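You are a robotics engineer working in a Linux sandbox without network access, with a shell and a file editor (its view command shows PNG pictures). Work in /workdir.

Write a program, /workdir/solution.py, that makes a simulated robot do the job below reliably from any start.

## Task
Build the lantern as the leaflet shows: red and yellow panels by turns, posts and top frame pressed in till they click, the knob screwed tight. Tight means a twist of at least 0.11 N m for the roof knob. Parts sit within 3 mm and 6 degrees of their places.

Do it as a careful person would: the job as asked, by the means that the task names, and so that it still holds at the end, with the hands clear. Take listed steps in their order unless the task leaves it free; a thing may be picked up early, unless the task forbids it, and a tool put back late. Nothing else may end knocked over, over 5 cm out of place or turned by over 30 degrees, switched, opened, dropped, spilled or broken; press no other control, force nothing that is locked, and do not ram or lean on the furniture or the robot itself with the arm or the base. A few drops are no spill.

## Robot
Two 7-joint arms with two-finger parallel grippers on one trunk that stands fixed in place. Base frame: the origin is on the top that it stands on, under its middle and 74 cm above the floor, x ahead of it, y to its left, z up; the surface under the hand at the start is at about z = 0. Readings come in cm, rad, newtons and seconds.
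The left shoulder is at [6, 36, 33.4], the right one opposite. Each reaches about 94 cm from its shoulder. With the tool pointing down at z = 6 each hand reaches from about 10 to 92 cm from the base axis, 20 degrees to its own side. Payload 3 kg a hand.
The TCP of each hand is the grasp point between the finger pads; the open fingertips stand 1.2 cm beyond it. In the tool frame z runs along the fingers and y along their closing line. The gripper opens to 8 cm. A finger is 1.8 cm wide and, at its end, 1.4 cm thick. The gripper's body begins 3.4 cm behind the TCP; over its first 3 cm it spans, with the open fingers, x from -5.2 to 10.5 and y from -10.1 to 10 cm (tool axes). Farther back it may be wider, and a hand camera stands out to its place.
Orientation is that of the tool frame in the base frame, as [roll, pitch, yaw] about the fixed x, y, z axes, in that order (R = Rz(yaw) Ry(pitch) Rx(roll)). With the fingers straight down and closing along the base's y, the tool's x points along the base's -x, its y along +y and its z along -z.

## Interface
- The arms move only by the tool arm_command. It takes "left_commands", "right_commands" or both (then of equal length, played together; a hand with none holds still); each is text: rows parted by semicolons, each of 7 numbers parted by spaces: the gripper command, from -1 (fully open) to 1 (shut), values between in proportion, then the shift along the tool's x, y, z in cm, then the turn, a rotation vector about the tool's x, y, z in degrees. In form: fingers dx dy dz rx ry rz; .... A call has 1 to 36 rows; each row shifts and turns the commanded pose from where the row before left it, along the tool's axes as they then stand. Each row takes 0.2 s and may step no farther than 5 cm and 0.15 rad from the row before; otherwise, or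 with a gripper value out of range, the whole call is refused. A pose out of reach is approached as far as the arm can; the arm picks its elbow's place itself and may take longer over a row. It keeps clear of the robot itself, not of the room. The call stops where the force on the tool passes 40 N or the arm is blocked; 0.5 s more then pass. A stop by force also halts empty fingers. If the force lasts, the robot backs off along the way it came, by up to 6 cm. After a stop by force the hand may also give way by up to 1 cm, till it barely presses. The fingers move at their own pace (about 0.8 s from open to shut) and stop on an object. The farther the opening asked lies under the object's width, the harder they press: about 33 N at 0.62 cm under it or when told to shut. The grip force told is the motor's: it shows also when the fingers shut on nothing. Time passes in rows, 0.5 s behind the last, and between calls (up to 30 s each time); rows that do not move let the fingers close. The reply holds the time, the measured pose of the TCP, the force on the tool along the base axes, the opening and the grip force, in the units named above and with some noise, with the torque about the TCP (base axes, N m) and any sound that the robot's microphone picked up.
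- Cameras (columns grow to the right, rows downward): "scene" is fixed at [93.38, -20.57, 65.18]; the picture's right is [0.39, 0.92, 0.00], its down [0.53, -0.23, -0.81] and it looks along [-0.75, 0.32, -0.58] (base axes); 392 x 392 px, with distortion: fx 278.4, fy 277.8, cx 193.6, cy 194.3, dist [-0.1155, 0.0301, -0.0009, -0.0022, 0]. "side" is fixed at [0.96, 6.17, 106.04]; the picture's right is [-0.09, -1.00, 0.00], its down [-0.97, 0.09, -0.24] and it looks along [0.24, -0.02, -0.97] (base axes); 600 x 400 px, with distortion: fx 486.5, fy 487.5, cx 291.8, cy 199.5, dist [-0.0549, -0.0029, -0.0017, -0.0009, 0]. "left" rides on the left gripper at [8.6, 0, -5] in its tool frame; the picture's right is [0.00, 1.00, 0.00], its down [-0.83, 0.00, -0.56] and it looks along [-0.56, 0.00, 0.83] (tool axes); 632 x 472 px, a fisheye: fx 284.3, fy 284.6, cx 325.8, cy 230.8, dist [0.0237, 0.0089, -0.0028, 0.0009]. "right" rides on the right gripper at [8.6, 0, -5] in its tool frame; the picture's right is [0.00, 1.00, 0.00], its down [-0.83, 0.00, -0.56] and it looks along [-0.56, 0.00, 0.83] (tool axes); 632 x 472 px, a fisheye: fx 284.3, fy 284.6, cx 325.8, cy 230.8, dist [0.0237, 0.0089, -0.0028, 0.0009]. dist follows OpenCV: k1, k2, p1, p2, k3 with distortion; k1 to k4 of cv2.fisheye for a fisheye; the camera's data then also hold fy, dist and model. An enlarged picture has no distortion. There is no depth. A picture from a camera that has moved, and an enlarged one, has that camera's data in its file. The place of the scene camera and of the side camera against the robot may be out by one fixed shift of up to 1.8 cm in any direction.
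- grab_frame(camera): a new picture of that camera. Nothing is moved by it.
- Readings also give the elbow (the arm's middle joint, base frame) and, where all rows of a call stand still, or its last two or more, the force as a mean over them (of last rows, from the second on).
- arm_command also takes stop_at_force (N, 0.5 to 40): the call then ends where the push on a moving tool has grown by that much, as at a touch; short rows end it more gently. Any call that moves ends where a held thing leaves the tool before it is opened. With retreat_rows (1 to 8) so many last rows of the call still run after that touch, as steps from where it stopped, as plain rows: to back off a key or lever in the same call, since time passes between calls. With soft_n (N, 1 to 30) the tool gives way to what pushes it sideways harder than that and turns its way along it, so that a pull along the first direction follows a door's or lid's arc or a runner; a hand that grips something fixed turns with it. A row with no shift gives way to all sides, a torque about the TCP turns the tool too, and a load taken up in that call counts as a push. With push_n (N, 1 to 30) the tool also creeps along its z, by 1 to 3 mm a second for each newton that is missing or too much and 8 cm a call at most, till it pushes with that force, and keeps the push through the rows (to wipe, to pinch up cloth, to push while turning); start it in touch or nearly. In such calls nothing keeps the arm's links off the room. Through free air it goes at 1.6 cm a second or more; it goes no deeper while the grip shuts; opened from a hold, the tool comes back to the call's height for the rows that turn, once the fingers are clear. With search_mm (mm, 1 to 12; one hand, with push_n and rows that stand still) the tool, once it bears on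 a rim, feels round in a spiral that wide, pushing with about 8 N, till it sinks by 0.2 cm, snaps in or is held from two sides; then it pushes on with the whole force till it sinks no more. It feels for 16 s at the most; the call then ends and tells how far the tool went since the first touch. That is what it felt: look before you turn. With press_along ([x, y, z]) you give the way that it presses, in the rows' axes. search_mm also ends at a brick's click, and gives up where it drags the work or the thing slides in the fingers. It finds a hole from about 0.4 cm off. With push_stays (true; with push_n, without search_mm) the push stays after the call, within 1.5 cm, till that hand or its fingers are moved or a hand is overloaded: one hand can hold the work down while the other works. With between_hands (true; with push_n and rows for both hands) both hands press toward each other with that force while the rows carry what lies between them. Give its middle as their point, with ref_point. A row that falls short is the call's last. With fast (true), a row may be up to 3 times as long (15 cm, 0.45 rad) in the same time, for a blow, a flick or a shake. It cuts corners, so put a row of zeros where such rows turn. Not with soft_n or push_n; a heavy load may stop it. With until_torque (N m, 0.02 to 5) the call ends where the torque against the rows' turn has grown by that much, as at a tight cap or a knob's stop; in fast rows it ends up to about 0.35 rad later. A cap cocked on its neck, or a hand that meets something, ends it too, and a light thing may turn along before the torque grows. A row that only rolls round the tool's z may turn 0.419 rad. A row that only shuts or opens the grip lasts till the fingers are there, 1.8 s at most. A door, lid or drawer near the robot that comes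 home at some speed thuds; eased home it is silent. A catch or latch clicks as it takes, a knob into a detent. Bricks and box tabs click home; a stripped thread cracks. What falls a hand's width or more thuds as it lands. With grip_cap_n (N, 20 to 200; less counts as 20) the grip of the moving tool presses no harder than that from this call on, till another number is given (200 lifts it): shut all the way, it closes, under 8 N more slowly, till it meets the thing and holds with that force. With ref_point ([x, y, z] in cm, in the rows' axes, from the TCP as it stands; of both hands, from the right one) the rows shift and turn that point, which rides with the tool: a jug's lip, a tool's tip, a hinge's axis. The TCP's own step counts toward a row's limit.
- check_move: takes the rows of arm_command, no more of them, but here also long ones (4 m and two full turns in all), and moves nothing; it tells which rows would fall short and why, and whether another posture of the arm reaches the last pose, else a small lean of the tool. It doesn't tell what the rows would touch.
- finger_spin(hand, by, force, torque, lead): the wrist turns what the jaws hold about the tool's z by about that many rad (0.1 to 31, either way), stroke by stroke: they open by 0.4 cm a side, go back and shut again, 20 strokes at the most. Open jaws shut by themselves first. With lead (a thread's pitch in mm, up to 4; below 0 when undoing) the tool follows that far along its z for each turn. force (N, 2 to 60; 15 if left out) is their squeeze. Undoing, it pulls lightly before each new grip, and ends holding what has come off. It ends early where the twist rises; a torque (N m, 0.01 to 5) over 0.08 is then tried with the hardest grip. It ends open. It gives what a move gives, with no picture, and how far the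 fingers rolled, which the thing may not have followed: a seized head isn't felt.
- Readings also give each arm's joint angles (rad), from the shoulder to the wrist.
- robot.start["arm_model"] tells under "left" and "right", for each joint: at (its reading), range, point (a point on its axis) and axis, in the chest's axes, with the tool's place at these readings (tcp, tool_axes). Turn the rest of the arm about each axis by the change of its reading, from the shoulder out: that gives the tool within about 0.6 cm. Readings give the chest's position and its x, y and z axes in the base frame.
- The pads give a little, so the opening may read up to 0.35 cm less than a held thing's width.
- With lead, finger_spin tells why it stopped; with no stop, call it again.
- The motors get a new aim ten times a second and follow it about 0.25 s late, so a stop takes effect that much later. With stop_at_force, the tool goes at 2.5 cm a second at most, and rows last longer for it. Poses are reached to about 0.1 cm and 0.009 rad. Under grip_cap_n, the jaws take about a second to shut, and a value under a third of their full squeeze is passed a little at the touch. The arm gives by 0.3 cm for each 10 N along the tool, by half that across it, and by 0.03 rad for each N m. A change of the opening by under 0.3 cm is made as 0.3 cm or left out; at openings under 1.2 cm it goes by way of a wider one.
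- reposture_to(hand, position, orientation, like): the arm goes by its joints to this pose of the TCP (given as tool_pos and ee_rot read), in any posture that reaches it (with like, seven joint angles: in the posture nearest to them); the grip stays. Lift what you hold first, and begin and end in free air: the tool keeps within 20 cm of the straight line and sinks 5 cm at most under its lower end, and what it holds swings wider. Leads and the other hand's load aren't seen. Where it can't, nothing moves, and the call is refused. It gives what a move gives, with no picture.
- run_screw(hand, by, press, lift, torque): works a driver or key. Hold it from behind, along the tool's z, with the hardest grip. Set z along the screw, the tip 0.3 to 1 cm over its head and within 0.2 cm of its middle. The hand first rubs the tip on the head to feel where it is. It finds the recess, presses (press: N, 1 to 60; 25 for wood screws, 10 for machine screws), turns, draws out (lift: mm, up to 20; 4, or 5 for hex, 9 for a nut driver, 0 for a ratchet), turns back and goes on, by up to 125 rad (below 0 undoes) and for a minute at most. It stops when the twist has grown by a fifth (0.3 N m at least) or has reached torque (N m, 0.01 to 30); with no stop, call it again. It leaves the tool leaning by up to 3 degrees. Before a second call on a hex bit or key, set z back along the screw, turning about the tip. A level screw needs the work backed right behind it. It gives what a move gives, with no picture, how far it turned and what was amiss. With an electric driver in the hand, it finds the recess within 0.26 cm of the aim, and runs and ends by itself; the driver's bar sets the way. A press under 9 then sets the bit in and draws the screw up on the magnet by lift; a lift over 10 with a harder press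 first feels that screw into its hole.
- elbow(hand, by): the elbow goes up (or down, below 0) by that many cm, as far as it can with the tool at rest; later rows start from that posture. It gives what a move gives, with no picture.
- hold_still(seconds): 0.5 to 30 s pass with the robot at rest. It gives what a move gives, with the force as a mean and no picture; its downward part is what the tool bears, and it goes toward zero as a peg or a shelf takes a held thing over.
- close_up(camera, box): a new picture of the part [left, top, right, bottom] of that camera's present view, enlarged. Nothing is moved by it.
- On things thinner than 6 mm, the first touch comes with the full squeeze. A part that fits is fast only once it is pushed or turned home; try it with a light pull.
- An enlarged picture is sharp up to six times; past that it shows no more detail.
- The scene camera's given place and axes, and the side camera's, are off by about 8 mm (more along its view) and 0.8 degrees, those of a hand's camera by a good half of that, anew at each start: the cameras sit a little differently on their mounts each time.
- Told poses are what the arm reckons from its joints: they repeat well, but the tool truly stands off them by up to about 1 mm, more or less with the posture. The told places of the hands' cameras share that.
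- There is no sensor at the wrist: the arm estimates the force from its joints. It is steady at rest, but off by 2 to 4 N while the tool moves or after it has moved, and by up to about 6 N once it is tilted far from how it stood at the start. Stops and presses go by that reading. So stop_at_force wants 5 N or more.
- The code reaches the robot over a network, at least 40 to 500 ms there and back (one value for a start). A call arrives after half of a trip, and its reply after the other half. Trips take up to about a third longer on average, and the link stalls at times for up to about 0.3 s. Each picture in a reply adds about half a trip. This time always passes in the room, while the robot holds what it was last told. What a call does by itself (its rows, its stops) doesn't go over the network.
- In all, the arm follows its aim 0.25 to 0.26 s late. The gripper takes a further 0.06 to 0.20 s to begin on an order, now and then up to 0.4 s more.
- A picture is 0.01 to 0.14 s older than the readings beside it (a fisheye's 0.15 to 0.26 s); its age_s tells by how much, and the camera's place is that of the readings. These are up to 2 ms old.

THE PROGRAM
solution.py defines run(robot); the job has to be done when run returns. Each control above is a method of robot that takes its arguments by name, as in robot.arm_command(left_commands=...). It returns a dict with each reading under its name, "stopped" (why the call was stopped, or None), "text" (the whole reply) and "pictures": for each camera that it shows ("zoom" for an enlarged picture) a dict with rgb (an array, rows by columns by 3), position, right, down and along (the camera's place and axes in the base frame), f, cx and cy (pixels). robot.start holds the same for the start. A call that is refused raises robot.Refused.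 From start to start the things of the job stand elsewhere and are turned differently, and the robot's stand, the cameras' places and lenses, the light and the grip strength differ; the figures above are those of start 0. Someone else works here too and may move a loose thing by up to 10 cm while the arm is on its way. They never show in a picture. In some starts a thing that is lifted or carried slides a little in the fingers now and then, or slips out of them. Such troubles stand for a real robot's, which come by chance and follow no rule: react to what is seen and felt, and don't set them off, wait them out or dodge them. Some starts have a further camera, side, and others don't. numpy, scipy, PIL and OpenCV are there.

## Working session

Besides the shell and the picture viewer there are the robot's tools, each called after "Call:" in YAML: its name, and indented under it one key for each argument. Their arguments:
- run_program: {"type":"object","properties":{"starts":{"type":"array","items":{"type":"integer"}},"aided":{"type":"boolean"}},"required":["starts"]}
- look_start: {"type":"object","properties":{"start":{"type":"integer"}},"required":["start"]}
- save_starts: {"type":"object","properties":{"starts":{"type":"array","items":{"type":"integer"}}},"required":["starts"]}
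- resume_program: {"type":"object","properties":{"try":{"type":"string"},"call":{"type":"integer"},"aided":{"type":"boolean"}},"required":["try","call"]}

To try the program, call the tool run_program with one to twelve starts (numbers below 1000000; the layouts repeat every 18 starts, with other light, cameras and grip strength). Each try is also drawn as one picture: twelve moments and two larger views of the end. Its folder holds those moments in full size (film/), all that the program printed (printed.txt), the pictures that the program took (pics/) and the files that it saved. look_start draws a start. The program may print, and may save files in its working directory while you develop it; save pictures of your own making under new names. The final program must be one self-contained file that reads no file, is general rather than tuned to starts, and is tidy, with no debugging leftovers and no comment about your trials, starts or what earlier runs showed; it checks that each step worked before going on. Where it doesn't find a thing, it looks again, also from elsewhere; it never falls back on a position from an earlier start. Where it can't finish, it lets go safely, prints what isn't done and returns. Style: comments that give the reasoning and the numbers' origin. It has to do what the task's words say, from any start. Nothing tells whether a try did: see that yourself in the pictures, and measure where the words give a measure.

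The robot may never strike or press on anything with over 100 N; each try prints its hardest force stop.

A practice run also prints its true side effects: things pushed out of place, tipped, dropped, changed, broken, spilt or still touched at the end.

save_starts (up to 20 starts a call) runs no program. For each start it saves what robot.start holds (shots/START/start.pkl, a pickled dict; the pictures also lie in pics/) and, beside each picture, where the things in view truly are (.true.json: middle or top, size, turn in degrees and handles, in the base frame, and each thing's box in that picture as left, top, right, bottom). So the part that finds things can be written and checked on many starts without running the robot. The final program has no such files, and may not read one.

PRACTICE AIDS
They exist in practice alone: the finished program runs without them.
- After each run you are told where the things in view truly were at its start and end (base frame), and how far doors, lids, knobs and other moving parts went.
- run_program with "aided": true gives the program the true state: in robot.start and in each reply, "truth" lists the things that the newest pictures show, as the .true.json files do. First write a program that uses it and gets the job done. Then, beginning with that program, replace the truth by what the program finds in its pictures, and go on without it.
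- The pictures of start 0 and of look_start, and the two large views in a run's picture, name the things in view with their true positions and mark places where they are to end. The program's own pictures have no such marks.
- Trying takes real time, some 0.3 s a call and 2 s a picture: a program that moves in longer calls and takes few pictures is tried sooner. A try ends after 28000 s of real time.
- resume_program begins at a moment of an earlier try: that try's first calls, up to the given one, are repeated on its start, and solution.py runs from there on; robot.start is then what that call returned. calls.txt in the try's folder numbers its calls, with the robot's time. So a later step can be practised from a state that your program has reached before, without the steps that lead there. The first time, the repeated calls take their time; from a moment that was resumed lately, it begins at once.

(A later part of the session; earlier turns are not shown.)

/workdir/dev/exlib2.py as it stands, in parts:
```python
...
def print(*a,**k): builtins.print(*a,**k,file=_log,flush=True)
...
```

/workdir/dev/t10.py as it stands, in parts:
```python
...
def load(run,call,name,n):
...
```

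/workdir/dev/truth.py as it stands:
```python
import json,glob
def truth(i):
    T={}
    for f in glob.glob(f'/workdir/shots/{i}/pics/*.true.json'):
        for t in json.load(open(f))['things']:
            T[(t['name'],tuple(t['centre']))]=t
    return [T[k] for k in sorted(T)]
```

```bash
cd /workdir && sed -n 1,300p src/7_job.py
```

```text
# ------------------------------------------------------------------------------------------------
# Looking
# ------------------------------------------------------------------------------------------------

CONFIRMED = 0.45    # share of edges; true fits reach 0.65 to 0.95
CERTAIN = 0.78      # no false fit reaches this share

# How far a part may be off in the fingers (tool axes; cm, rad) if it has stayed put, and if it has slid.
STAYED = np.r_[0.12, 0.06, 0.1, np.radians([0.4, 1.2, 1.5])]
SLID = np.r_[0.5, 0.06, 0.7, np.radians([0.4, 6, 4])]

# Tool poses (x, y, z, yaw) from which the left camera overlooks the table; the right one's are
# their mirror images. The first three are always taken; the others serve a wider search.
OUTLOOKS = [(38, 34, 36, -15), (38, 29, 36, -90), (34, 24, 36, -175),
            (52, 44, 32, -170), (29, 54, 34, -10), (32, 10, 30, -180), (52, 14, 36, -150)]


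class Eyes:
    """Finds and measures things with the hand cameras, and keeps the table up to date."""

    def __init__(self, arms, table, planner):
        self.arms, self.table, self.planner = arms, table, planner

    def robot_parts(self, arm):
        """What of the robot may stand in this arm's pictures, besides its own fingers."""
        return np.vstack([PEDESTALS, MAST] + [other.spheres for other in self.arms if other is not arm])

    def glance(self, arm, load=NO_BALLS):
        view = arm.glance(np.vstack([self.robot_parts(arm), load]))
        if arm.table is not None:
            view.colours = colour_maps(view, arm.table)
        return view

    def zoom(self, arm, spheres, margin=0.5):
        corners = spheres[:, None, :3] + (spheres[:, None, 3:] + margin) * np.vstack([np.eye(3), -np.eye(3)])
        view = arm.zoom(corners.reshape(-1, 3), self.robot_parts(arm))
        view.colours = colour_maps(view, arm.table)
        return view

    def measure(self, kind, pose, views, sigma, without, load=NO_BALLS, frame=None):
        """Fits a pose, leaving out the edges that the load and all things but one hide."""
        spheres = np.vstack([self.table.spheres(without), load])
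        spheres = spheres[length(spheres[:, :3] - pose[:3, 3]) < 35] * [1, 1, 1, 0.85]
        found, fit = fit_pose(kind, pose, views, sigma, spheres, frame)
        overlay(kind, pose, found, fit, views, sigma, spheres, "" if frame is None else "framed")  #DEV
        return found, fit

    def outlook(self, arm, x, y, z, yaw):
        self.planner.go(arm, shift(x, y * arm.side, z) @ downward(yaw * arm.side))
        arm.rest()
        return self.glance(arm)

    def survey(self):
        """Finds everything, and calibrates the cameras on the way."""
        for arm in self.arms:
            arm.follow([raised(arm.pose, max(0, 37 - arm.pose[2, 3]))])
        views = {}
        for arm in self.arms:
            views[arm] = [self.outlook(arm, *place) for place in OUTLOOKS[:3]]
            arm.table = table_chroma(views[arm])
            for view in views[arm]:
                view.colours = colour_maps(view, arm.table)
        every = [view for arm in self.arms for view in views[arm]]
        self.find_large_things(every)
        for arm in reversed(self.arms):
            self.calibrate(arm)
            for view in views[arm]:
                view.remount(arm.mount)
        base = self.table.lantern.pose
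        self.find_large_things(every)
        self.table.lantern.pose, self.table.lantern.known = base, True
        self.table.read_racks(every)
        for kind in (HOLDER, KNOB, CANDLE):
            pose, score = self.table.find(kind, every, rests=kind.rests[:2 if kind is KNOB else 1])
            note("found", kind.name, describe(pose), score)  #DEV
            self.table.things.append(Thing(kind, pose))

    def find_large_things(self, views):
        """The trays lie to either side and the leaflet at the back, all squarely to the robot."""
        self.table.things, square, base = [], (-10, 0, 10), Lantern()
        for kind, area, yaws in ((TRAY, [(15, 55), (0, 55)], square), (TRAY, [(15, 55), (-55, 0)], square),
                                 (LEAFLET, [(50, 90), (-30, 30)], square), (ROOF, Table.AREA, None),
                                 (base, Table.AREA, None), (FRAME, Table.AREA, None)):
            pose, score = self.table.find(kind, views, area, kind.rests[:1], yaws)
            note("found", kind.name, describe(pose), score)  #DEV
            if score < SEEN / 2:
                raise Setback(f"the {kind.name} wasn't found")
            self.table.things.append(Thing(kind, pose, known=kind in (TRAY, LEAFLET)))
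        self.table.lantern = self.table.of(base)[0]

    def calibrate(self, arm):
        """Finds how the camera truly sits on the hand, from the base seen from four sides.

        The base's height is known. A mount error moves the base's apparent place round with the
        hand's yaw, and the far picture tells an error of angle from one of place."""
        base, views, apparent = self.table.lantern, [], []
        for yaw, height, aside in ((-180, 20, (2, 0)), (-90, 14, (0, 0)), (-90, 34, (0, 22)), (0, 17, (-3, 0))):
            x, y = base.pose[:2, 3]
            self.planner.go(arm, shift(x + aside[0], y + aside[1] * arm.side, height) @ downward(yaw * arm.side))
            arm.rest()
            view = self.zoom(arm, base.spheres, 1.5)
            pose, _ = self.table.search(BASE, [view], base).refine(base.pose[None], spread(0.8, 0.5, 0, 3))
            pose, fit = self.measure(BASE, pose, [view], spread(0.4, 0.8, 0.5, 2), base)
            if fit.share < CONFIRMED:
                raise Setback("the base isn't where it was seen")
            views.append(view)
            apparent.append(pose)

        def placing(values, view):
            return (inverse(view.told @ nudged(np.eye(4), values[:6]))
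                    @ nudged(base.pose, [*values[6:8], 0, 0, 0, values[8]]))

        def misses(values):
            holes = circle(6, 2.25, 6)
            return np.concatenate([values / doubt] + [
                (view.pixels(apply(placing(values, view), holes)) - view.project(apply(pose, holes))).ravel()
                for view, pose in zip(views, apparent)])

        doubt = np.r_[spread(0.6, 0.6, 0.5, 0.5), 2, 2, 0.1]
        rough = least_squares(misses, np.zeros(9)).x
        fit = fit_edges(BASE, views, lambda step, view: placing(rough + step, view),
                        np.r_[spread(0.1, 0.1, 0.25, 0.25), 0.1, 0.1, 0.01])
        values = rough + fit.step
        note("mount", arm.name, values, fit.share, fit.doubt)  #DEV
        if fit.share < 0.65:
            raise Setback("the base moved while the camera was calibrated")
        arm.mount = values[:6]
        base.pose = nudged(base.pose, [*values[6:8], 0, 0, 0, values[8]])

    def inspect(self, thing):
        """Measures a thing from two sides, or more if need be, and notes whether it is there.
        Returns the whole pictures."""
        wholes, zooms = [], []
        for _ in range(4):
            arm = self.planner.go_and_see(thing, wholes)
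            arm.rest()
            if self.table.racked(thing) and not wholes and self.sight_loose(arm, thing):
                break
            wholes.append(self.glance(arm))
            if self.table.seek(thing, wholes, around(thing.middle)):
                search = CloseSearch(thing, wholes, self.table)
                candidates = search.candidates()
                thing.found_at(candidates[0][0])
                zooms.append(self.zoom(arm, thing.spheres, 2.0))
                enough = CERTAIN if len(zooms) == 2 else 0.65
                if len(zooms) > 1 and self.identify(thing, zooms, search, candidates) > enough:
                    break
            elif len(wholes) > 1:       # from one side alone, it may be hidden or edge-on
                break
        return wholes

    def identify(self, thing, zooms, search, candidates):
        """Finds how the thing lies. Colours leave some of that open, so the likely poses are tried
        on the edges in turn. Returns the share of them that the pictures confirm."""
        kind, fits = thing.kind, []

        def merit(entry):
            # A part seldom comes to stand on its head.
            pose, fit = entry
            return fit.count * fit.share * (1 if pose[2, 2] > -0.5 else 0.85)

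        for start, sigma in candidates:
            middle = shift(*Thing(kind, start).middle)
            fits += [self.measure(kind, start @ twin, zooms, sigma, thing, frame=middle)
                     for twin in (STANDING, *kind.twins)]
            pose, fit = max(fits, key=merit)
            if fit.share > CERTAIN:
                break
        thing.found_at(pose)
        thing.known = fit.share > CONFIRMED and search.scores(pose[None])[0] > SEEN
        note("identify", kind.name, describe(pose), fit.share, search.scores(pose[None])[0], "#%d" % _N[0])  #DEV
        return fit.share

    def locate(self, thing):
        """Looks where the thing should be, then over the whole table from more and more places.
        Returns whether it was found."""
        places = [(arm, place) for place in OUTLOOKS for arm in self.arms]
        places.sort(key=lambda entry: entry[0].side * thing.middle[1] < 0)
        views = self.inspect(thing)
        while places and not thing.known:
            views += [self.outlook(arm, *place) for arm, place in places[:3]]
            del places[:3]
            if self.table.seek(thing, views, Table.AREA):
                views += self.inspect(thing)
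        return thing.known

    def sight_loose(self, arm, thing):
        """Takes the thing's pose as this arm's own camera has it; returns whether it is there."""
        kind = thing.kind
        view = self.zoom(arm, thing.spheres, 1.0)
        if self.table.racked(thing):
            # It can lean a little in its stand, a panel only sideways.
            sigma = np.r_[0.35, 0.35, 0.05, np.radians([1.5, 0.3 if kind.period else 1.5, 1.5])]
            pose, fit = self.measure(Upper(kind, 1.7), thing.pose, [view], sigma, thing)
        else:
            pose, fit = self.measure(kind, thing.pose, [view], spread(0.25, 0.05, 0.5, 2), thing)
        thing.known = fit.share > CONFIRMED
        if thing.known:
            thing.pose = pose
        return thing.known

    def sight_hold(self, arm, thing, hold, doubtful):
        """The held part's pose in the tool frame. The jaws centre it, but it may have slid along
        them. From the hand's own camera a slide can look like a tilt, so when in doubt the other
        hand's camera looks too."""
        kind, tool = thing.kind, arm.pose
        held = Thing(kind, tool @ hold)
        views = [self.zoom(arm, held.spheres)]
        pose, fit = self.measure(kind, held.pose, views, STAYED, thing, frame=tool)
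        if fit.share < CERTAIN or doubtful:
            views = [self.zoom(arm, held.spheres, 2.0)] + self.sight_from_beside(arm, held)
            fits = [self.measure(kind, held.pose, views, STAYED, thing, frame=tool)]
            fits += [self.measure(kind, raised(held.pose, -drop), views, SLID, thing, frame=tool) for drop in (0, 1.5)]
            slid = max(fits[1:], key=lambda entry: entry[1].share)
            pose, _ = slid if slid[1].share > max(fits[0][1].share + 0.05, CONFIRMED) else fits[0]
        return inverse(tool) @ pose

    def sight_from_beside(self, holder, thing):
        """The other hand's picture of a held thing, in a list; that is empty if it can't get one."""
        try:
            arm = self.planner.go_and_see(thing, holder=holder)
            arm.rest()
            views = [self.zoom(arm, thing.spheres, 2.5)]
        except Setback:
            views = []
        self.planner.use(holder)
        return views

    def sight_lantern(self, arm, held, load):
        """Measures the lantern afresh, since it stands loose and each push may shift it."""
        lantern = self.table.lantern
        spheres = lantern.spheres
        view = self.zoom(arm, spheres[spheres[:, 2] > lantern.kind.shown[0][1][2, 3]])
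        pose, fit = self.measure(lantern.kind, lantern.pose, [view], spread(0.2, 0.08, 0.2, 1.5), held, load)
        lantern.known = fit.share > CONFIRMED and fit.count > 25
        if not lantern.known:
            pose, score = self.table.find(lantern.kind, [self.glance(arm, load)], around(lantern.middle),
                                          without=[lantern, held])
            note("lantern?", describe(pose), score)  #DEV
            if score < SEEN:
                return
        lantern.found_at(pose)

    def sight_seated(self, arm, thing):
        """The pose of a part that has been let go in its seat, or None if it isn't there."""
        kind, sunk = thing.kind, thing.kind.fitting.depth * (thing.pose[2, 3] < BASE.top)
        sigma = np.r_[0.1, 0.05, 0.1, np.radians([3, 0.3, 0.5])] if kind.period else spread(0.12, 0.25, 1, 1)
        pose, fit = self.measure(Upper(kind, sunk), thing.pose, [self.zoom(arm, thing.spheres)], sigma, thing)
        return pose if fit.share > CONFIRMED and length(pose[:3, 3] - thing.pose[:3, 3]) < 0.6 else None


# ------------------------------------------------------------------------------------------------
# Handling
# ------------------------------------------------------------------------------------------------

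# The knob sinks 0.64 cm on a thread of 1 mm pitch. It is twisted to twice the 0.11 N m asked for,
# as the wrist's torque is known only to about 0.1 N m.
THREAD_DEPTH, THREAD_TURN, TWIST = 0.64, 2150, 0.22
STROKE = 238        # degrees; as far as the wrist rolls between its end stops


class Builder:
    def __init__(self, robot):
        self.link, self.table = Link(robot), Table()
        self.arms = [Arm(self.link, "left"), Arm(self.link, "right")]
        self.planner = Planner(self.arms, self.table)
        self.eyes = Eyes(self.arms, self.table, self.planner)
        self.held = None        # the way of the part that is in a hand

    def pick(self, thing, way):
        """Takes the thing up. Its pose stays that of the place it came from."""
        arm, kind = way.arm, thing.kind
        arm.fingers = -1.0
        look, before = backed(way.tool, LOOK_DISTANCE), thing.pose
        if kind.facing(before, (look @ arm.camera)[:3, 3]) < 0.5:
            look = self.planner.aside(arm, look, 5 * before[:3, 1])
        self.planner.go(arm, look)
        arm.rest()
        if not self.eyes.sight_loose(arm, thing):
            raise Setback(f"the {kind.name} isn't where it was")
        tool = thing.pose @ inverse(before) @ way.tool
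        if self.table.racked(thing):
            self.table.remember_stand(thing)
        arm.fingers = 1 - way.opening / 4
        arm.follow([backed(tool, LOOK_DISTANCE), backed(tool, 4.5)], stop_at_force=12)
        arm.settle(backed(tool, 4.5), 0.08)
        arm.follow([tool], stop_at_force=12)
        if length(arm.pose[:3, 3] - tool[:3, 3]) > 0.35:
            raise Setback(f"the hand met something on its way to the {kind.name}")
        arm.settle(tool, 0.08)
        if lowest(way.tool[None], way.opening)[0] < self.table.floor(way.tool[None, :3, 3])[0] + 0.05:
            arm.follow([raised(tool, -0.4)], stop_at_force=6)       # a flat part needs all the hold there is
        off = (inverse(arm.pose) @ tool)[:3, 3] * [1, 0, 1]
        arm.set_width(0)
        note("gripped", kind.name, arm.width, off)  #DEV
        if not max(0.12, way.width - 0.45) < arm.width < way.width + 0.5:
            arm.set_width(way.opening)
            thing.fell_at(thing.middle)
            raise Setback(f"the {kind.name} wasn't caught")
```

```bash
cd /workdir && sed -n 300,600p src/7_job.py; cat src/0_dev.txt; cat dev/harness.txt; cat /tmp/h1.py | tail -30; cat dev/t8.py
```

```text
            raise Setback(f"the {kind.name} wasn't caught")
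        thing.pose = tool @ way.hold
        self.held = way._replace(hold=shift(*off) @ way.hold)

    def check_hold(self, thing):
        """Raises a setback if the part has slipped out. It is then sought under the hand."""
        way, kind = self.held, thing.kind
        if way.arm.width < 0.5 * way.width:
            self.held, way.arm.fingers = None, -1.0
            thing.fell_at(Thing(kind, way.arm.pose @ way.hold).middle)
            raise Setback(f"the {kind.name} slipped out")

    def carry(self, thing, goal):
        arm = self.held.arm
        try:
            if length(arm.pose[:2, 3] - goal[:2, 3]) < 5 and length(step_between(arm.pose, goal)[3:]) < 0.15:
                arm.follow([raised(arm.pose, goal[2, 3] - arm.pose[2, 3]), goal])
            else:
                self.planner.travel(arm, goal, (thing, self.held))
            arm.rest()
        finally:
            self.check_hold(thing)

    def aim(self, thing, doubtful=False):
        """Hovers by the goal, and measures both the part in the fingers and the lantern."""
        arm, kind, lantern = self.held.arm, thing.kind, self.table.lantern
        for attempt in range(3):
            way = self.held
            hover = raised(way.goal, kind.fitting.hover) @ inverse(way.hold)
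            if way.seat is not None and kind in (FRAME, ROOF):
                # These hide the lantern under them, so it is sighted past their side.
                hover = self.planner.aside(arm, raised(hover, 2), (15 + 2 * attempt) * hover[:3, 1], thing)
            elif way.seat is not None:
                # A panel's dark foot shows against the table, but not against the slot and the posts.
                outward = 4 * (way.width < 0.5) * unit((way.goal - lantern.pose)[:3, 3] * [1, 1, 0])
                hover = self.planner.overlooking(arm, shift(*outward) @ hover, RED.fitting.hover - kind.fitting.hover)
            self.carry(thing, hover)
            self.held = way = way._replace(hold=self.eyes.sight_hold(arm, thing, way.hold, doubtful))
            self.check_hold(thing)
            if way.seat is None:
                return
            self.eyes.sight_lantern(arm, thing, moved_balls(arm.pose @ way.hold, kind.spheres))
            self.held = way._replace(goal=lantern.pose @ way.seat)
            if lantern.known:
                return
        raise Setback("the lantern can't be made out")

    def lower(self, thing, dither):
        """Lowers the part by feel and presses it home; returns whether it got there."""
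        way, fitting, clicks = self.held, thing.kind.fitting, self.link.clicks
        arm, tool = way.arm, shift(*dither) @ way.goal @ inverse(way.hold)
        depth = fitting.depth if way.seat is not None else 1.6 * self.table.is_stand(thing.kind, way.goal)

        def above():
            self.check_hold(thing)
            return arm.pose[2, 3] - tool[2, 3]

        def home():
            if way.seat is None:
                return above() < 0.6
            return self.link.clicks > clicks if fitting.clicks else abs(above()) < min(0.3, 0.6 * fitting.depth)

        if length(arm.pose[:2, 3] - tool[:2, 3]) > 1.5:
            arm.follow([raised(tool, above())])
        if fitting.hover > depth + 3:
            arm.settle(raised(tool, fitting.hover - 0.5), 0.05)
        if not arm.follow([raised(tool, depth + 0.4)], stop_at_force=8):
            arm.settle(raised(tool, depth + 0.4))
            arm.follow([raised(tool, -0.8)], stop_at_force=8)
        note(" touch", above(), step_between(tool, arm.pose)[:2], arm.reading("contact_force"))  #DEV
        if not home() and -0.3 < above() < depth - 0.12:
            # It has found the chamfer, so a firm push can only bring it home.
            arm.follow([raised(arm.pose, -above() - 1.5)], stop_at_force=fitting.force)
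            arm.rest()
            note(" pressed", above(), step_between(tool, arm.pose)[:2], arm.reading("contact_force"), self.link.clicks)  #DEV
        return home()

    def put(self, thing, seats):
        """Brings the held part to its goal and lets go. After two misses it aims a little aside, by
        about the width of the chamfers, each time another way."""
        arm, kind = self.held.arm, thing.kind
        for misses, dither in enumerate([np.zeros(3), np.zeros(3), *circle(0.13, 0, 4, 45)]):
            self.aim(thing, doubtful=misses % 2 == 1)
            if not self.planner.still_fits(thing, self.held):
                self.held = self.planner.choose_again(thing, self.held, seats) or self.held
                self.aim(thing)
            if self.lower(thing, dither):
                break
        else:
            raise Setback(f"the {kind.name} doesn't go in")
        way, tool = self.held, arm.pose
        if kind is KNOB and way.seat is not None:
            way = self.screw(way)
        thing.pose = way.goal
        self.let_go(way)
        if way.seat is None:
            thing.known = self.table.racked(thing)
            thing.set_down += 1
        else:
            if not kind.fitting.clicks and kind is not KNOB:
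                self.verify(thing, way, tool)
            self.table.things.remove(thing)
            self.table.lantern.kind = Lantern((*self.table.lantern.kind.parts, (kind, way.seat)))

    def let_go(self, way):
        arm, self.held = way.arm, None
        if way.width < 0.5:
            # A panel tips over against its slot's wall from 1.6 degrees on. Jaws that open by only
            # 0.16 cm a side keep it under that till it has come to rest.
            arm.set_width(0.62)
            self.link.call("hold_still", seconds=1)
            arm.follow([raised(arm.pose, height) for height in np.arange(0.5, 3.1, 0.5)])
        else:
            arm.set_width(min(OPEN, way.width + 2 * FINGER_ROOM))
            arm.follow([raised(arm.pose, 3)], stop_at_force=12)
        arm.fingers = -1.0 if way.width > 2 else arm.fingers
        arm.follow([raised(arm.pose, LOOK_DISTANCE - 3)])

    def verify(self, thing, way, tool):
        """Looks whether a part that doesn't click sits in its place. A panel that leans is taken
        again with the tool pose it went in with, which sets it upright."""
        arm, panel, missed = way.arm, way.width < 0.5, 0
        for _ in range(5):
            arm.fingers, look = -1.0, raised(tool, LOOK_DISTANCE)
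            if panel or missed:
                arm.follow([self.planner.aside(arm, look, (5 + 2 * missed) * look[:3, 1], thing)])
            arm.rest()
            pose = self.eyes.sight_seated(arm, thing)
            if pose is None:
                missed += 1
                if missed == 3:
                    # It was felt to go home, so it counts as out only if it shows somewhere else.
                    thing.known = False
                    if self.eyes.locate(thing) and length(thing.middle - Thing(thing.kind, way.goal).middle) > 1.5:
                        raise Setback(f"the {thing.kind.name} hasn't stayed in its place")
                    return
            elif panel and angle_between(pose[:3, 2], UP) > 2:
                note("  LEANS")  #DEV
                arm.fingers = 1 - 2.4 / 4       # its top may be 0.7 cm aside
                arm.follow([look])
                arm.settle(raised(tool, 4))
                if not arm.follow([tool], stop_at_force=8):
                    arm.set_width(0)
                self.let_go(way)
            else:
                return

    def screw(self, way):
        """Turns the knob down its thread, stroke by stroke; returns the way with its new seat.

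        The hand pushes down as it turns, or the whole lantern would turn along from 0.15 N m on.
        The torque reading is noisy and now and then ends a stroke for nothing, so the knob counts
        as home only when two more strokes meet the same twist at once."""
        arm, turned, firm = way.arm, 0.0, 0
        axis, height = shift(*(arm.pose @ way.hold)[:2, 3]), arm.pose[2, 3]

        def stroke(degrees, **options):
            room, local = arm.roll_room(), inverse(axis) @ arm.pose
            stopped = arm.follow([axis @ turn("z", -angle) @ local for angle in np.arange(0, min(room, degrees), 7)],
                                 push_n=10, **options)
            note(" stroke", room, room - arm.roll_room(), turned, stopped and stopped[:18], describe(arm.pose), arm.reading("wrist_torque"), arm.reading("contact_force"), arm.width, [(o["centre"], o["yaw"]) for o in arm.link.readings.get("truth", []) if "base" in o["name"]])  #DEV
            return room - arm.roll_room(), stopped

        def regrip():
            # Once the push is off, the hand sinks, so it is brought back to the knob's height.
            arm.set_width(way.width + 0.8)
            arm.roll(arm.roll_room() - STROKE)
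            sunk = THREAD_DEPTH * min(1.0, turned / THREAD_TURN)
            tool = axis @ shift(0, 0, height - sunk) @ downward(heading(-arm.pose[:3, 0]))
            arm.follow([raised(tool, 1.0), tool])
            arm.settle(tool, 0.06)
            arm.set_width(0)
            note(" regrip", describe(arm.pose), arm.width)  #DEV
            if abs(arm.width - way.width) > 0.3:
                raise Unfinished("the knob isn't between the fingers")

        for _ in range(30):
            gained, stopped = stroke(STROKE, until_torque=TWIST)
            turned += gained
            firm = firm + 1 if stopped and gained < 12 else int(bool(stopped))
            if firm >= 3 and turned > 0.7 * THREAD_TURN:
                break
            regrip()
        else:
            raise Unfinished("the knob doesn't get tight")
        # A last pull, which needs no sensing: squeezing with 20 N, the jaws slip at about 0.29 N m.
        stroke(25, grip_cap_n=20)
        seat = raised(way.seat, -THREAD_DEPTH)
        return way._replace(seat=seat, goal=self.table.lantern.pose @ seat)

    def put_back(self, thing):
        """Frees the hand by the way that is surest to be open: back to where the part came from."""
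        self.held = self.held._replace(goal=thing.pose, seat=None)
        try:
            self.put(thing, [])
        except Setback:
            if self.held:
                thing.pose = self.set_down()

    def set_down(self):
        """Lets go of the held part where it first touches, straight below; returns its pose there."""
        way = self.held
        way.arm.follow([raised(way.arm.pose, -way.arm.pose[2, 3])], stop_at_force=6)
        pose = way.arm.pose @ way.hold
        self.let_go(way)
        return pose

    def move(self, thing, seats):
        """Moves the thing into one of the seats, or else to a place that allows a better grip.
        Returns False if there is no way to take it."""
        way = None
        try:
            for stray in (self.table.lantern, thing):
                if not stray.known and not self.eyes.locate(stray):
                    raise Unfinished(f"the {stray.kind.name} can't be found")
            way = self.planner.choose(thing, seats)
            if way is None:
                thing.known = False
                return False
            self.pick(thing, way)
            self.put(thing, seats)
        except Setback as setback:
            print(f"Trying again: {setback}.")
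            note("SETBACK", setback)  #DEV
            if self.held:
                self.put_back(thing)
            if way:
                thing.failed.append((way.arm, way.tool))
            thing.known = False
        return True

    def install(self, kind, seats):
        """Puts one more part of this kind into one of the seats."""
        free = [seat for seat in seats if not self.table.lantern.kind.has(kind, seat)]
        for _ in range(14):
            # Taking the farthest first frees the racks' far places for those that need a new grip.
            thing = max(self.table.of(kind), key=lambda t: (not self.table.racked(t) or t.set_down > 0, t.pose[0, 3]))
            note("=====", kind.name, describe(thing.pose), self.link.readings["clock"], "call", self.link.count); checkpoint(self)  #DEV
            mover = thing
            for _ in range(3):      # what is in its way may be hemmed in too
                if mover is None or self.move(mover, free if mover is thing else []):
                    break
                mover = self.planner.in_the_way(mover)
                note("in the way", mover and mover.kind.name, mover and describe(mover.pose))  #DEV
            if thing not in self.table.things:
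                return
        raise Unfinished(f"the {kind.name} couldn't be put in")

    def survey(self):
        for _ in range(4):
            try:
                return self.eyes.survey()
            except Setback as setback:
                print(f"Looking again: {setback}.")
                note("SETBACK", setback)  #DEV
        raise Unfinished("the parts can't be made out")

    def missing(self):
        """The names of the parts that aren't in yet."""
        built = self.table.lantern.kind if self.table.lantern else Lantern()
        return [kind.name for kind, seats in STEPS for seat in seats if not built.has(kind, seat)]

    def finish(self):
        """Sets down whatever is still held, and takes both hands away."""
        if self.held:
            self.set_down()
        try:
            self.planner.use(None)
        except Setback as setback:
            print(f"The hands stay where they are: {setback}.")


def run(robot):
    builder = Builder(robot)
    try:
        builder.survey()
        for kind, seats in STEPS:
            for _ in seats:
                builder.install(kind, seats)
        print("The lantern is built.")
    except Unfinished as reason:
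        print(f"Stopped, as {reason}. Not put in: {', '.join(builder.missing())}.")
    builder.finish()

import pickle as _pickle, time as _time
_LOG = open("log.txt", "w"); _T0 = _time.time(); _N = [0]; _FITS = []
np.set_printoptions(precision=3, suppress=True, linewidth=200)
def note(*a):
    print("%4.0f" % (_time.time() - _T0), *[round(float(v), 3) if isinstance(v, (float, np.floating)) else v for v in a], file=_LOG, flush=True)
def describe(p):
    t = angle_between(p[:3, 2], UP)
    if t > 80 and p[2, 2] < 0.1 and abs(np.linalg.det(p[:3, :3])) > 0:
        return "(%.2f %.2f %.2f t%.1f h%.0f y%.0f)" % (*p[:3, 3], 180 - t, heading(-p[:3, 2]), heading(np.cross(p[:3, 1], UP)))
    return "(%.2f %.2f %.2f T%.1f y%.1f)" % (*p[:3, 3], t, heading(p[:3, 0]))
def overlay(kind, prior, pose, fit, views, sigma, spheres, tag=""):
    _N[0] += 1
    note("  fit#%d" % _N[0], kind.name, tag, describe(pose), "step", fit.step[:3].round(2), np.degrees(fit.step[3:6]).round(1), "share %.2f n%d" % (fit.share, fit.count), "dbt", fit.doubt[:3].round(2))
    ims = []
    for v in views:
        im = v.picture["rgb"].copy()
        e = kind.outline(apply(inverse(pose), v.eye[None])[0]); P = apply(pose, e.points)
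        for p, h in zip(v.project(P), hidden(v.eye, P, np.vstack([spheres, v.blockers]))):
            if abs(p).max() < 3000: cv2.circle(im, tuple(int(a) for a in p * 16), 14, (255, 0, 255) if h else (0, 255, 0), -1, cv2.LINE_AA, 4)
        ims.append(im)
    cv2.imwrite("fit%03d.jpg" % _N[0], np.hstack(ims)[..., ::-1], [cv2.IMWRITE_JPEG_QUALITY, 85])
    _FITS.append(dict(n=_N[0], kind=kind.name, tag=tag, prior=prior, pose=pose, sigma=sigma, spheres=spheres.astype(np.float32),
                      parts=[(k.name, s) for k, s in getattr(kind, "parts", [])],
                      views=[dict(number=v.number, pose=v.pose, told=v.told, blockers=v.blockers.astype(np.float32), truth=v.truth, tool=v.tool, meta={k: x for k, x in v.picture.items() if k != "rgb"}) for v in views]))
    _pickle.dump(_FITS[-1], open("fit%03d.pkl" % _N[0], "wb"))
    t = views[-1].truth
    if t and tag == "" and kind.name == "lantern": note("      lean", [(o["name"][:4], o["tilt"]) for o in t if "panel" in o["name"] and length(np.array(o["centre"][:2]) - pose[:2, 3]) < 7], [(o["centre"], o["yaw"]) for o in t if "base" in o["name"]])
    if t and kind.name != "lantern":
        m = apply(pose, np.array([[0, 0, {"post": 6.05, "candle": 3.5, "candle holder": 1.4, "base": 1.2, "roof": 2.3, "knob": 1.9, "top frame": 3.4}.get(kind.name, 5.5)]]))[0]
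        b = min(t, key=lambda o: length(np.array(o["centre"]) - m))
        note("      truth", b["name"], "err", (m - b["centre"]).round(2), "tilt", b["tilt"], "yaw", b["yaw"])
def checkpoint(b):
    t = b.table
    _pickle.dump(dict(things=[(x.kind.name, x.pose.tolist(), bool(x.known), x.set_down) for x in t.things], parts=[(k.name, p.tolist()) for k, p in t.lantern.kind.parts],
                      stands={k.name: np.array(v).tolist() for k, v in t.stands.items()}, arms=[(a.mount.tolist(), a.table.tolist(), a.fingers, a in b.planner.busy) for a in b.arms],
                      readings={k: np.array(v).tolist() for k, v in b.link.readings.items() if k.startswith(("left_", "right_", "clock"))}, count=b.link.count), open("cp%04d.pkl" % b.link.count, "wb"))

_BASES = {0: [31.3, 5.1], 1: [41.2, 0.1], 2: [36.3, 0.5], 3: [33.5, -0.4], 4: [39.3, -10.6], 5: [38.5, -10.5], 6: [35.8, 0.6], 7: [33.1, -4.9], 8: [33.8, 6.5], 9: [27.5, 5.7], 10: [30.5, 4.4], 11: [36.5, 5.5], 12: [32.5, -0.9], 13: [39.4, -6.1], 14: [35.4, -10.0], 15: [36.5, -4.8], 16: [39.0, 0.0], 17: [27.8, -5.6]}
def _layout(robot):
    base = [o for o in robot.start["truth"] if "base" in o["name"]][0]["centre"]
    return min(_BASES, key=lambda l: length(np.array(base[:2]) - _BASES[l]))
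_PLAN, _DROPPED = [], []
_travel = Planner.travel
def _dropping(self, arm, goal, load=None):
    if load and _PLAN and _PLAN[0][0] is load[0].kind and load[0] not in _DROPPED and load[1].seat is not None:
        _, part = _PLAN.pop(0); _DROPPED.append(load[0])
        if isinstance(part, tuple):
            note("FAKE MOVE", part)
            lantern = self.table.lantern; lantern.pose = shift(*part) @ lantern.pose
            _BUILDER[0].held = _BUILDER[0].held._replace(goal=lantern.pose @ load[1].seat)
            return _travel(self, arm, shift(*part) @ goal, load)
        poses = subdivided([arm.pose, *self.route(arm, goal, load)], 3, 7)
        if part > 0:
            arm.follow(list(poses[1:int(part * (len(poses) - 1)) + 1]))
            note("FORCED DROP", load[0].kind.name, describe(arm.pose @ load[1].hold))
            arm.set_width(min(8, load[1].width + 1.2)); arm.rest(); arm.set_width(0)
    _travel(self, arm, goal, load)
Planner.travel = _dropping
_BUILDER = []
_whole = run
def _drops(robot, plan, kinds):
    _PLAN[:] = plan
    b = Builder(robot); _BUILDER.append(b)
    try:
        b.survey()
        for kind in kinds:
            b.install(kind, dict(STEPS)[kind])
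    except Unfinished as reason:
        print("Stopped", reason); note("STOPPED", reason)
    b.finish()
    b = Builder(robot)
    arm, other = b.arms[::(1, -1)[task]]
    for a in b.arms: a.follow([raised(a.pose, max(0, 37 - a.pose[2, 3]))])
    other.reposture(shift(14, 76 * other.side, 38) @ downward(80 * other.side))
    arm.reposture(shift(42, 8, 34) @ downward(-40 * arm.side))
    note(task, arm.name, arm.reading("joint angles"), other.reading("joint angles"))
    out = []
    sets = [(0, 0, r) for r in range(0, 360, 30)] + [(l, h, r) for l in (20, 40, 60) for h in (60, 90, 120, 150, 180) for r in range(0, 360, 45)] + [(80, h, 0) for h in (60, 90, 120, 150, 180)]
    for lean, h, roll in sets:
        R = downward(h + 180, lean) @ turn("z", roll)
        z = max(2.5, 0.2 - lowest(R[None], 8)[0])
        if z > 8: continue
        res = []
        for start in ((2.0, 11.0), (13.0, 14.0)):
            a, e = np.array([*start, z]), np.array([0.1, 24.0, z])
            n = int(length(e - a))
            line = [shift(*(a + (e - a) * k / n)) @ R for k in range(0, n + 1)]
            way = [*arm.swing(arm.pose, shift(34, 8, 22) @ R, arm.reading("joint angles")[6]), shift(*a[:2] + (8, 0), z + 6) @ R]
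            ok = arm.reaches(way + line); t = arm.link.readings["text"]
            out.append((lean, h, roll, z, start, len(way), line, t))
            res.append(t[26:150])
        note(lean, h, roll, round(z, 1), len(way), res)
        _pickle.dump(out, open("probe.pkl", "wb"))
def run(robot):
    l = _layout(robot); note("layout", l)
    if l in (1, 2): _probe(robot, l - 1)
    elif l == 4: _drops(robot, [(HOLDER, 0.6), (CANDLE, 0.6), (POST, 0.5), (POST, (5, -4, 0))], [HOLDER, CANDLE, POST, POST])
    elif l == 5: _drops(robot, [(RED, 0.45), (YELLOW, 0.55), (RED, 0.7), (YELLOW, 0.3)], [RED, YELLOW, RED, YELLOW])
    elif l == 15: _drops(robot, [(POST, 0.3), (POST, 0.7), (POST, 0.9), (POST, 1.0)], [POST] * 4)
    else: _whole(robot)
exec(open('/workdir/dev/t1.py').read())
# planner dry run with a fake robot
W=pickle.load(open('/workdir/dev/worlds.pkl','rb')); TR=pickle.load(open('/workdir/dev/truth.pkl','rb'))
K={k.name:k for k in (TRAY,LEAFLET,BASE,HOLDER,CANDLE,POST,RED,YELLOW,FRAME,ROOF,KNOB)}
class R: 
    start=pickle.load(open('/workdir/shots/0/start.pkl','rb'))
Arm.reaches=lambda s,p:True
Planner.use=lambda s,a:None
_note=note
def note(*a):
    if a[0]=='WAY': _note(*a)
def world(l):
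    b=Builder(R()); tb=b.table; tb.things=[Thing(K[n],p,K[n] in (POST,RED,YELLOW,TRAY,LEAFLET,BASE)) for n,p in W[l]]
    tb.lantern=tb.of(BASE)[0]; tb.lantern.kind=Lantern()
    tb.of(CANDLE)[0].pose=tpose(TR[l]['battery candle'][0])
    sl=[t.pose for t in tb.of(RED)+tb.of(YELLOW)]; tb.stands={POST:[t.pose for t in tb.of(POST)],RED:sl,YELLOW:sl}
    tb.racks=balls(np.vstack([*apply(np.array(tb.stands[POST]),UP[None]),*apply(np.array(sl),lattice(range(-2,3),[0],[1]))]),0.7)
    return b
def mv(b,th,free):
    tb=b.table; print('%-8s'%th.kind.name[:8],end='')
    w=b.planner.choose(th,free)
    if w is None: print('NONE',describe(th.pose)); return False
    if w.seat is not None:
        tb.things.remove(th); tb.lantern.kind=Lantern((*tb.lantern.kind.parts,(th.kind,w.seat))); return True
    th.pose=w.goal; th.set_down+=1
    if th.kind is KNOB and w.goal[2,2]>.8: th.pose=shift(*w.goal[:2,3],tb.floor(w.goal[None,:3,3])[0])
    return True
def dry(b,kind,seats):
    tb=b.table
    for rep in range(6):
        th=max(tb.of(kind),key=lambda t:(not tb.racked(t) or t.set_down>0,t.pose[0,3]))
        free=[s for s in seats if not tb.lantern.kind.has(kind,s)]
        m=th
        for _ in range(3):
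            if m is None or mv(b,m,free if m is th else []): break
            m=b.planner.in_the_way(m); print('  in the way',m and m.kind.name,m and describe(m.pose))
        if th not in tb.things: return
    print('FAIL'); tb.things.remove(th); tb.lantern.kind=Lantern((*tb.lantern.kind.parts,(kind,free[0])))
if __name__=='__main__':
  for l in map(int,sys.argv[1:]):
    b=world(l); print('LAYOUT',l)
    for kind,seats in STEPS:
        for _ in seats: dry(b,kind,seats)
```

```bash
cd /workdir && cp -r src src_bak5 && cat dev/t1.py && python3 - <<'E'
import pickle,numpy as np
np.set_printoptions(precision=1,suppress=True)
W=pickle.load(open('/workdir/dev/worlds.pkl','rb'))
for l in range(18):
    print(l, ' | '.join('%s %s'%(n[:6],p[:3,3].round(0)[:2]) + ('L' if p[2,2]<0.5 else '') for n,p in W[l] if n not in('post','red panel','yellow panel')))
E
```

```text
import sys,glob,pickle,time
import os
_p=[open(f).read() for f in sorted(glob.glob('/workdir/src/*.py'))]; _p.insert(1,open('/workdir/src/0_dev.txt').read().replace('open("log.txt", "w")','sys.stdout'))
open('/workdir/dev/all.py','w').write(''.join(_p)); exec(compile(''.join(_p),'/workdir/dev/all.py','exec'))
np.set_printoptions(precision=3,suppress=True,linewidth=170)
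def rundir(l): return glob.glob(f'/workdir/runs/00[89]_start{l+18}')[0]
def ld(f,m=np.zeros(6)):
    d=pickle.load(open(f,'rb')); v=View(d['pic'],m); v.S=d['S']; v.hand=d['hand']; v.truth=d.get('truth') or d['S'].get('truth')
    v.tool=shift(*v.S[v.hand+'_tool_pos']); v.tool[:3,:3]=Rotation.from_euler('xyz',v.S[v.hand+'_ee_rot']).as_matrix(); return v
def draw(v,kind,pose,gain=1.3):
    im=np.clip(v.picture['rgb']*gain,0,255).astype(np.uint8)
    e=kind.outline(apply(inverse(pose),v.eye[None])[0])
    for p in v.project(apply(pose,e.points)):
        if abs(p).max()<5000: cv2.circle(im,tuple(int(a) for a in p*16),14,(0,255,0),-1,cv2.LINE_AA,4)
    return im
def save(ims,cols=3,scale=1,f='/workdir/view/a.png'):
    H=max(i.shape[0] for i in ims); W=max(i.shape[1] for i in ims)
    ims=[np.pad(i,((0,H-i.shape[0]),(0,W-i.shape[1]),(0,0))) for i in ims]; cols=min(cols,len(ims))
    ims+=[ims[0]*0]*(-len(ims)%cols)
    im=np.vstack([np.hstack(ims[k:k+cols]) for k in range(0,len(ims),cols)])
    cv2.imwrite(f,cv2.resize(im,None,fx=scale,fy=scale,interpolation=cv2.INTER_AREA)[...,::-1])
sys.path.insert(0,'/workdir/dev')
from truth import truth
def tpose(t): return shift(*t['centre'][:2],t['foot_top_z'][0])@turn('z',t['yaw'])
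import os
CAL=pickle.load(open('/workdir/dev/cal.pkl','rb')) if os.path.exists('/workdir/dev/cal.pkl') else None
def sv(l,n): return ld(f'{rundir(l)}/{n}.pkl',CAL[l,n[0]][0])
def rect(v,T,xs,ys,step=2,gain=1.4):
    from geo import grid
    P=apply(T,np.stack([*np.meshgrid(xs,ys),np.zeros((len(ys),len(xs)))],-1))
    u=v.project(P).astype(np.float32)
    return grid(cv2.remap(v.picture['rgb'],u[...,0],u[...,1],cv2.INTER_CUBIC),xs,ys,step,gain)
0 tray [ 28. -20.] | tray [30. 31.] | leafle [62.  4.] | roof [ 32. -16.] | base [32.  5.] | top fr [35. 26.] | candle [ 1. 24.] | knob [ 17. -21.]L | candle [10. 21.]
1 tray [ 38. -26.] | tray [39. 28.] | leafle [73. -4.] | roof [ 34. -23.] | base [41. -0.] | top fr [44. 23.] | candle [26.  2.] | knob [ 20. -20.]L | candle [17.  4.]
2 tray [ 32. -25.] | tray [35. 26.] | leafle [66. -1.] | roof [ 35. -21.] | base [36.  1.] | top fr [40. 21.] | candle [15. 10.] | knob [ 20. -25.]L | candle [19.  1.]
3 tray [ 33. -26.] | tray [33. 25.] | leafle [66. -2.] | roof [ 37. -23.] | base [34. -0.] | top fr [37. 21.] | candle [10. -3.] | knob [ 22. -24.] | candle [35. 11.]
4 tray [ 38. -36.] | tray [40. 16.] | leafle [72. -9.] | roof [ 41. -32.] | base [ 39. -11.] | top fr [45. 11.] | candle [25. -7.] | knob [ 22. -37.]L | candle [12. 11.]
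5 tray [ 38. -35.] | tray [39. 17.] | leafle [ 73. -10.] | roof [ 41. -32.] | base [ 39. -11.] | top fr [42. 11.] | candle [ 23. -10.] | knob [ 20. -36.]L | candle [18. 15.]
6 tray [ 33. -26.] | tray [35. 26.] | leafle [67.  1.] | roof [ 36. -22.] | base [36.  0.] | top fr [40. 21.] | candle [61. 41.] | knob [ 21. -27.] | candle [13. 25.]
7 tray [ 33. -31.] | tray [35. 21.] | leafle [66. -6.] | roof [ 37. -27.] | base [33. -5.] | top fr [40. 16.] | candle [23. 43.] | knob [ 13. -23.]L | candle [17. -5.]
8 tray [ 33. -21.] | tray [34. 31.] | leafle [66.  4.] | roof [ 37. -17.] | base [34.  7.] | top fr [39. 26.] | candle [10. 22.] | knob [ 11. -11.]L | candle [27. 28.]
9 tray [ 28. -21.] | tray [30. 31.] | leafle [62.  6.] | roof [ 32. -17.] | base [27.  6.] | top fr [35. 26.] | candle [ 9. 20.] | knob [ 17. -19.]L | candle [13. -1.]
10 tray [ 28. -20.] | tray [30. 31.] | leafle [62.  3.] | roof [ 32. -17.] | base [31.  4.] | top fr [34. 24.] | candle [32. 52.] | knob [  6. -13.]L | candle [57. 30.]
11 tray [ 38. -20.] | tray [40. 31.] | leafle [72.  5.] | roof [ 41. -15.] | base [36.  6.] | top fr [45. 26.] | candle [20. 13.] | knob [17. -9.]L | candle [18. 40.]
12 tray [ 33. -26.] | tray [33. 27.] | leafle [66. -2.] | roof [ 36. -22.] | base [32. -1.] | top fr [38. 22.] | candle [5. 8.] | knob [ 14. -13.]L | candle [39. -9.]
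13 tray [ 38. -31.] | tray [40. 21.] | leafle [73. -9.] | roof [ 42. -28.] | base [40. -6.] | top fr [44. 19.] | candle [18. 18.] | knob [ 16. -21.]L | candle [20. -1.]
14 tray [ 33. -36.] | tray [35. 16.] | leafle [ 67. -10.] | roof [ 30. -33.] | base [ 35. -10.] | top fr [40. 11.] | candle [57. 15.] | knob [  5. -22.] | candle [12.  8.]
15 tray [ 38. -31.] | tray [40. 21.] | leafle [72. -7.] | roof [ 32. -28.] | base [37. -5.] | top fr [44. 16.] | candle [30. 17.] | knob [ 15. -25.]L | candle [15. -0.]
16 tray [ 38. -24.] | tray [38. 26.] | leafle [72. -1.] | roof [ 42. -21.] | base [39.  0.] | top fr [43. 21.] | candle [26. -2.] | knob [ 26. -25.]L | candle [15. 24.]
17 tray [ 28. -30.] | tray [30. 21.] | leafle [61. -6.] | roof [ 31. -26.] | base [28. -5.] | top fr [35. 16.] | candle [43. 38.] | knob [ 16. -30.]L | candle [-0. 11.]
```

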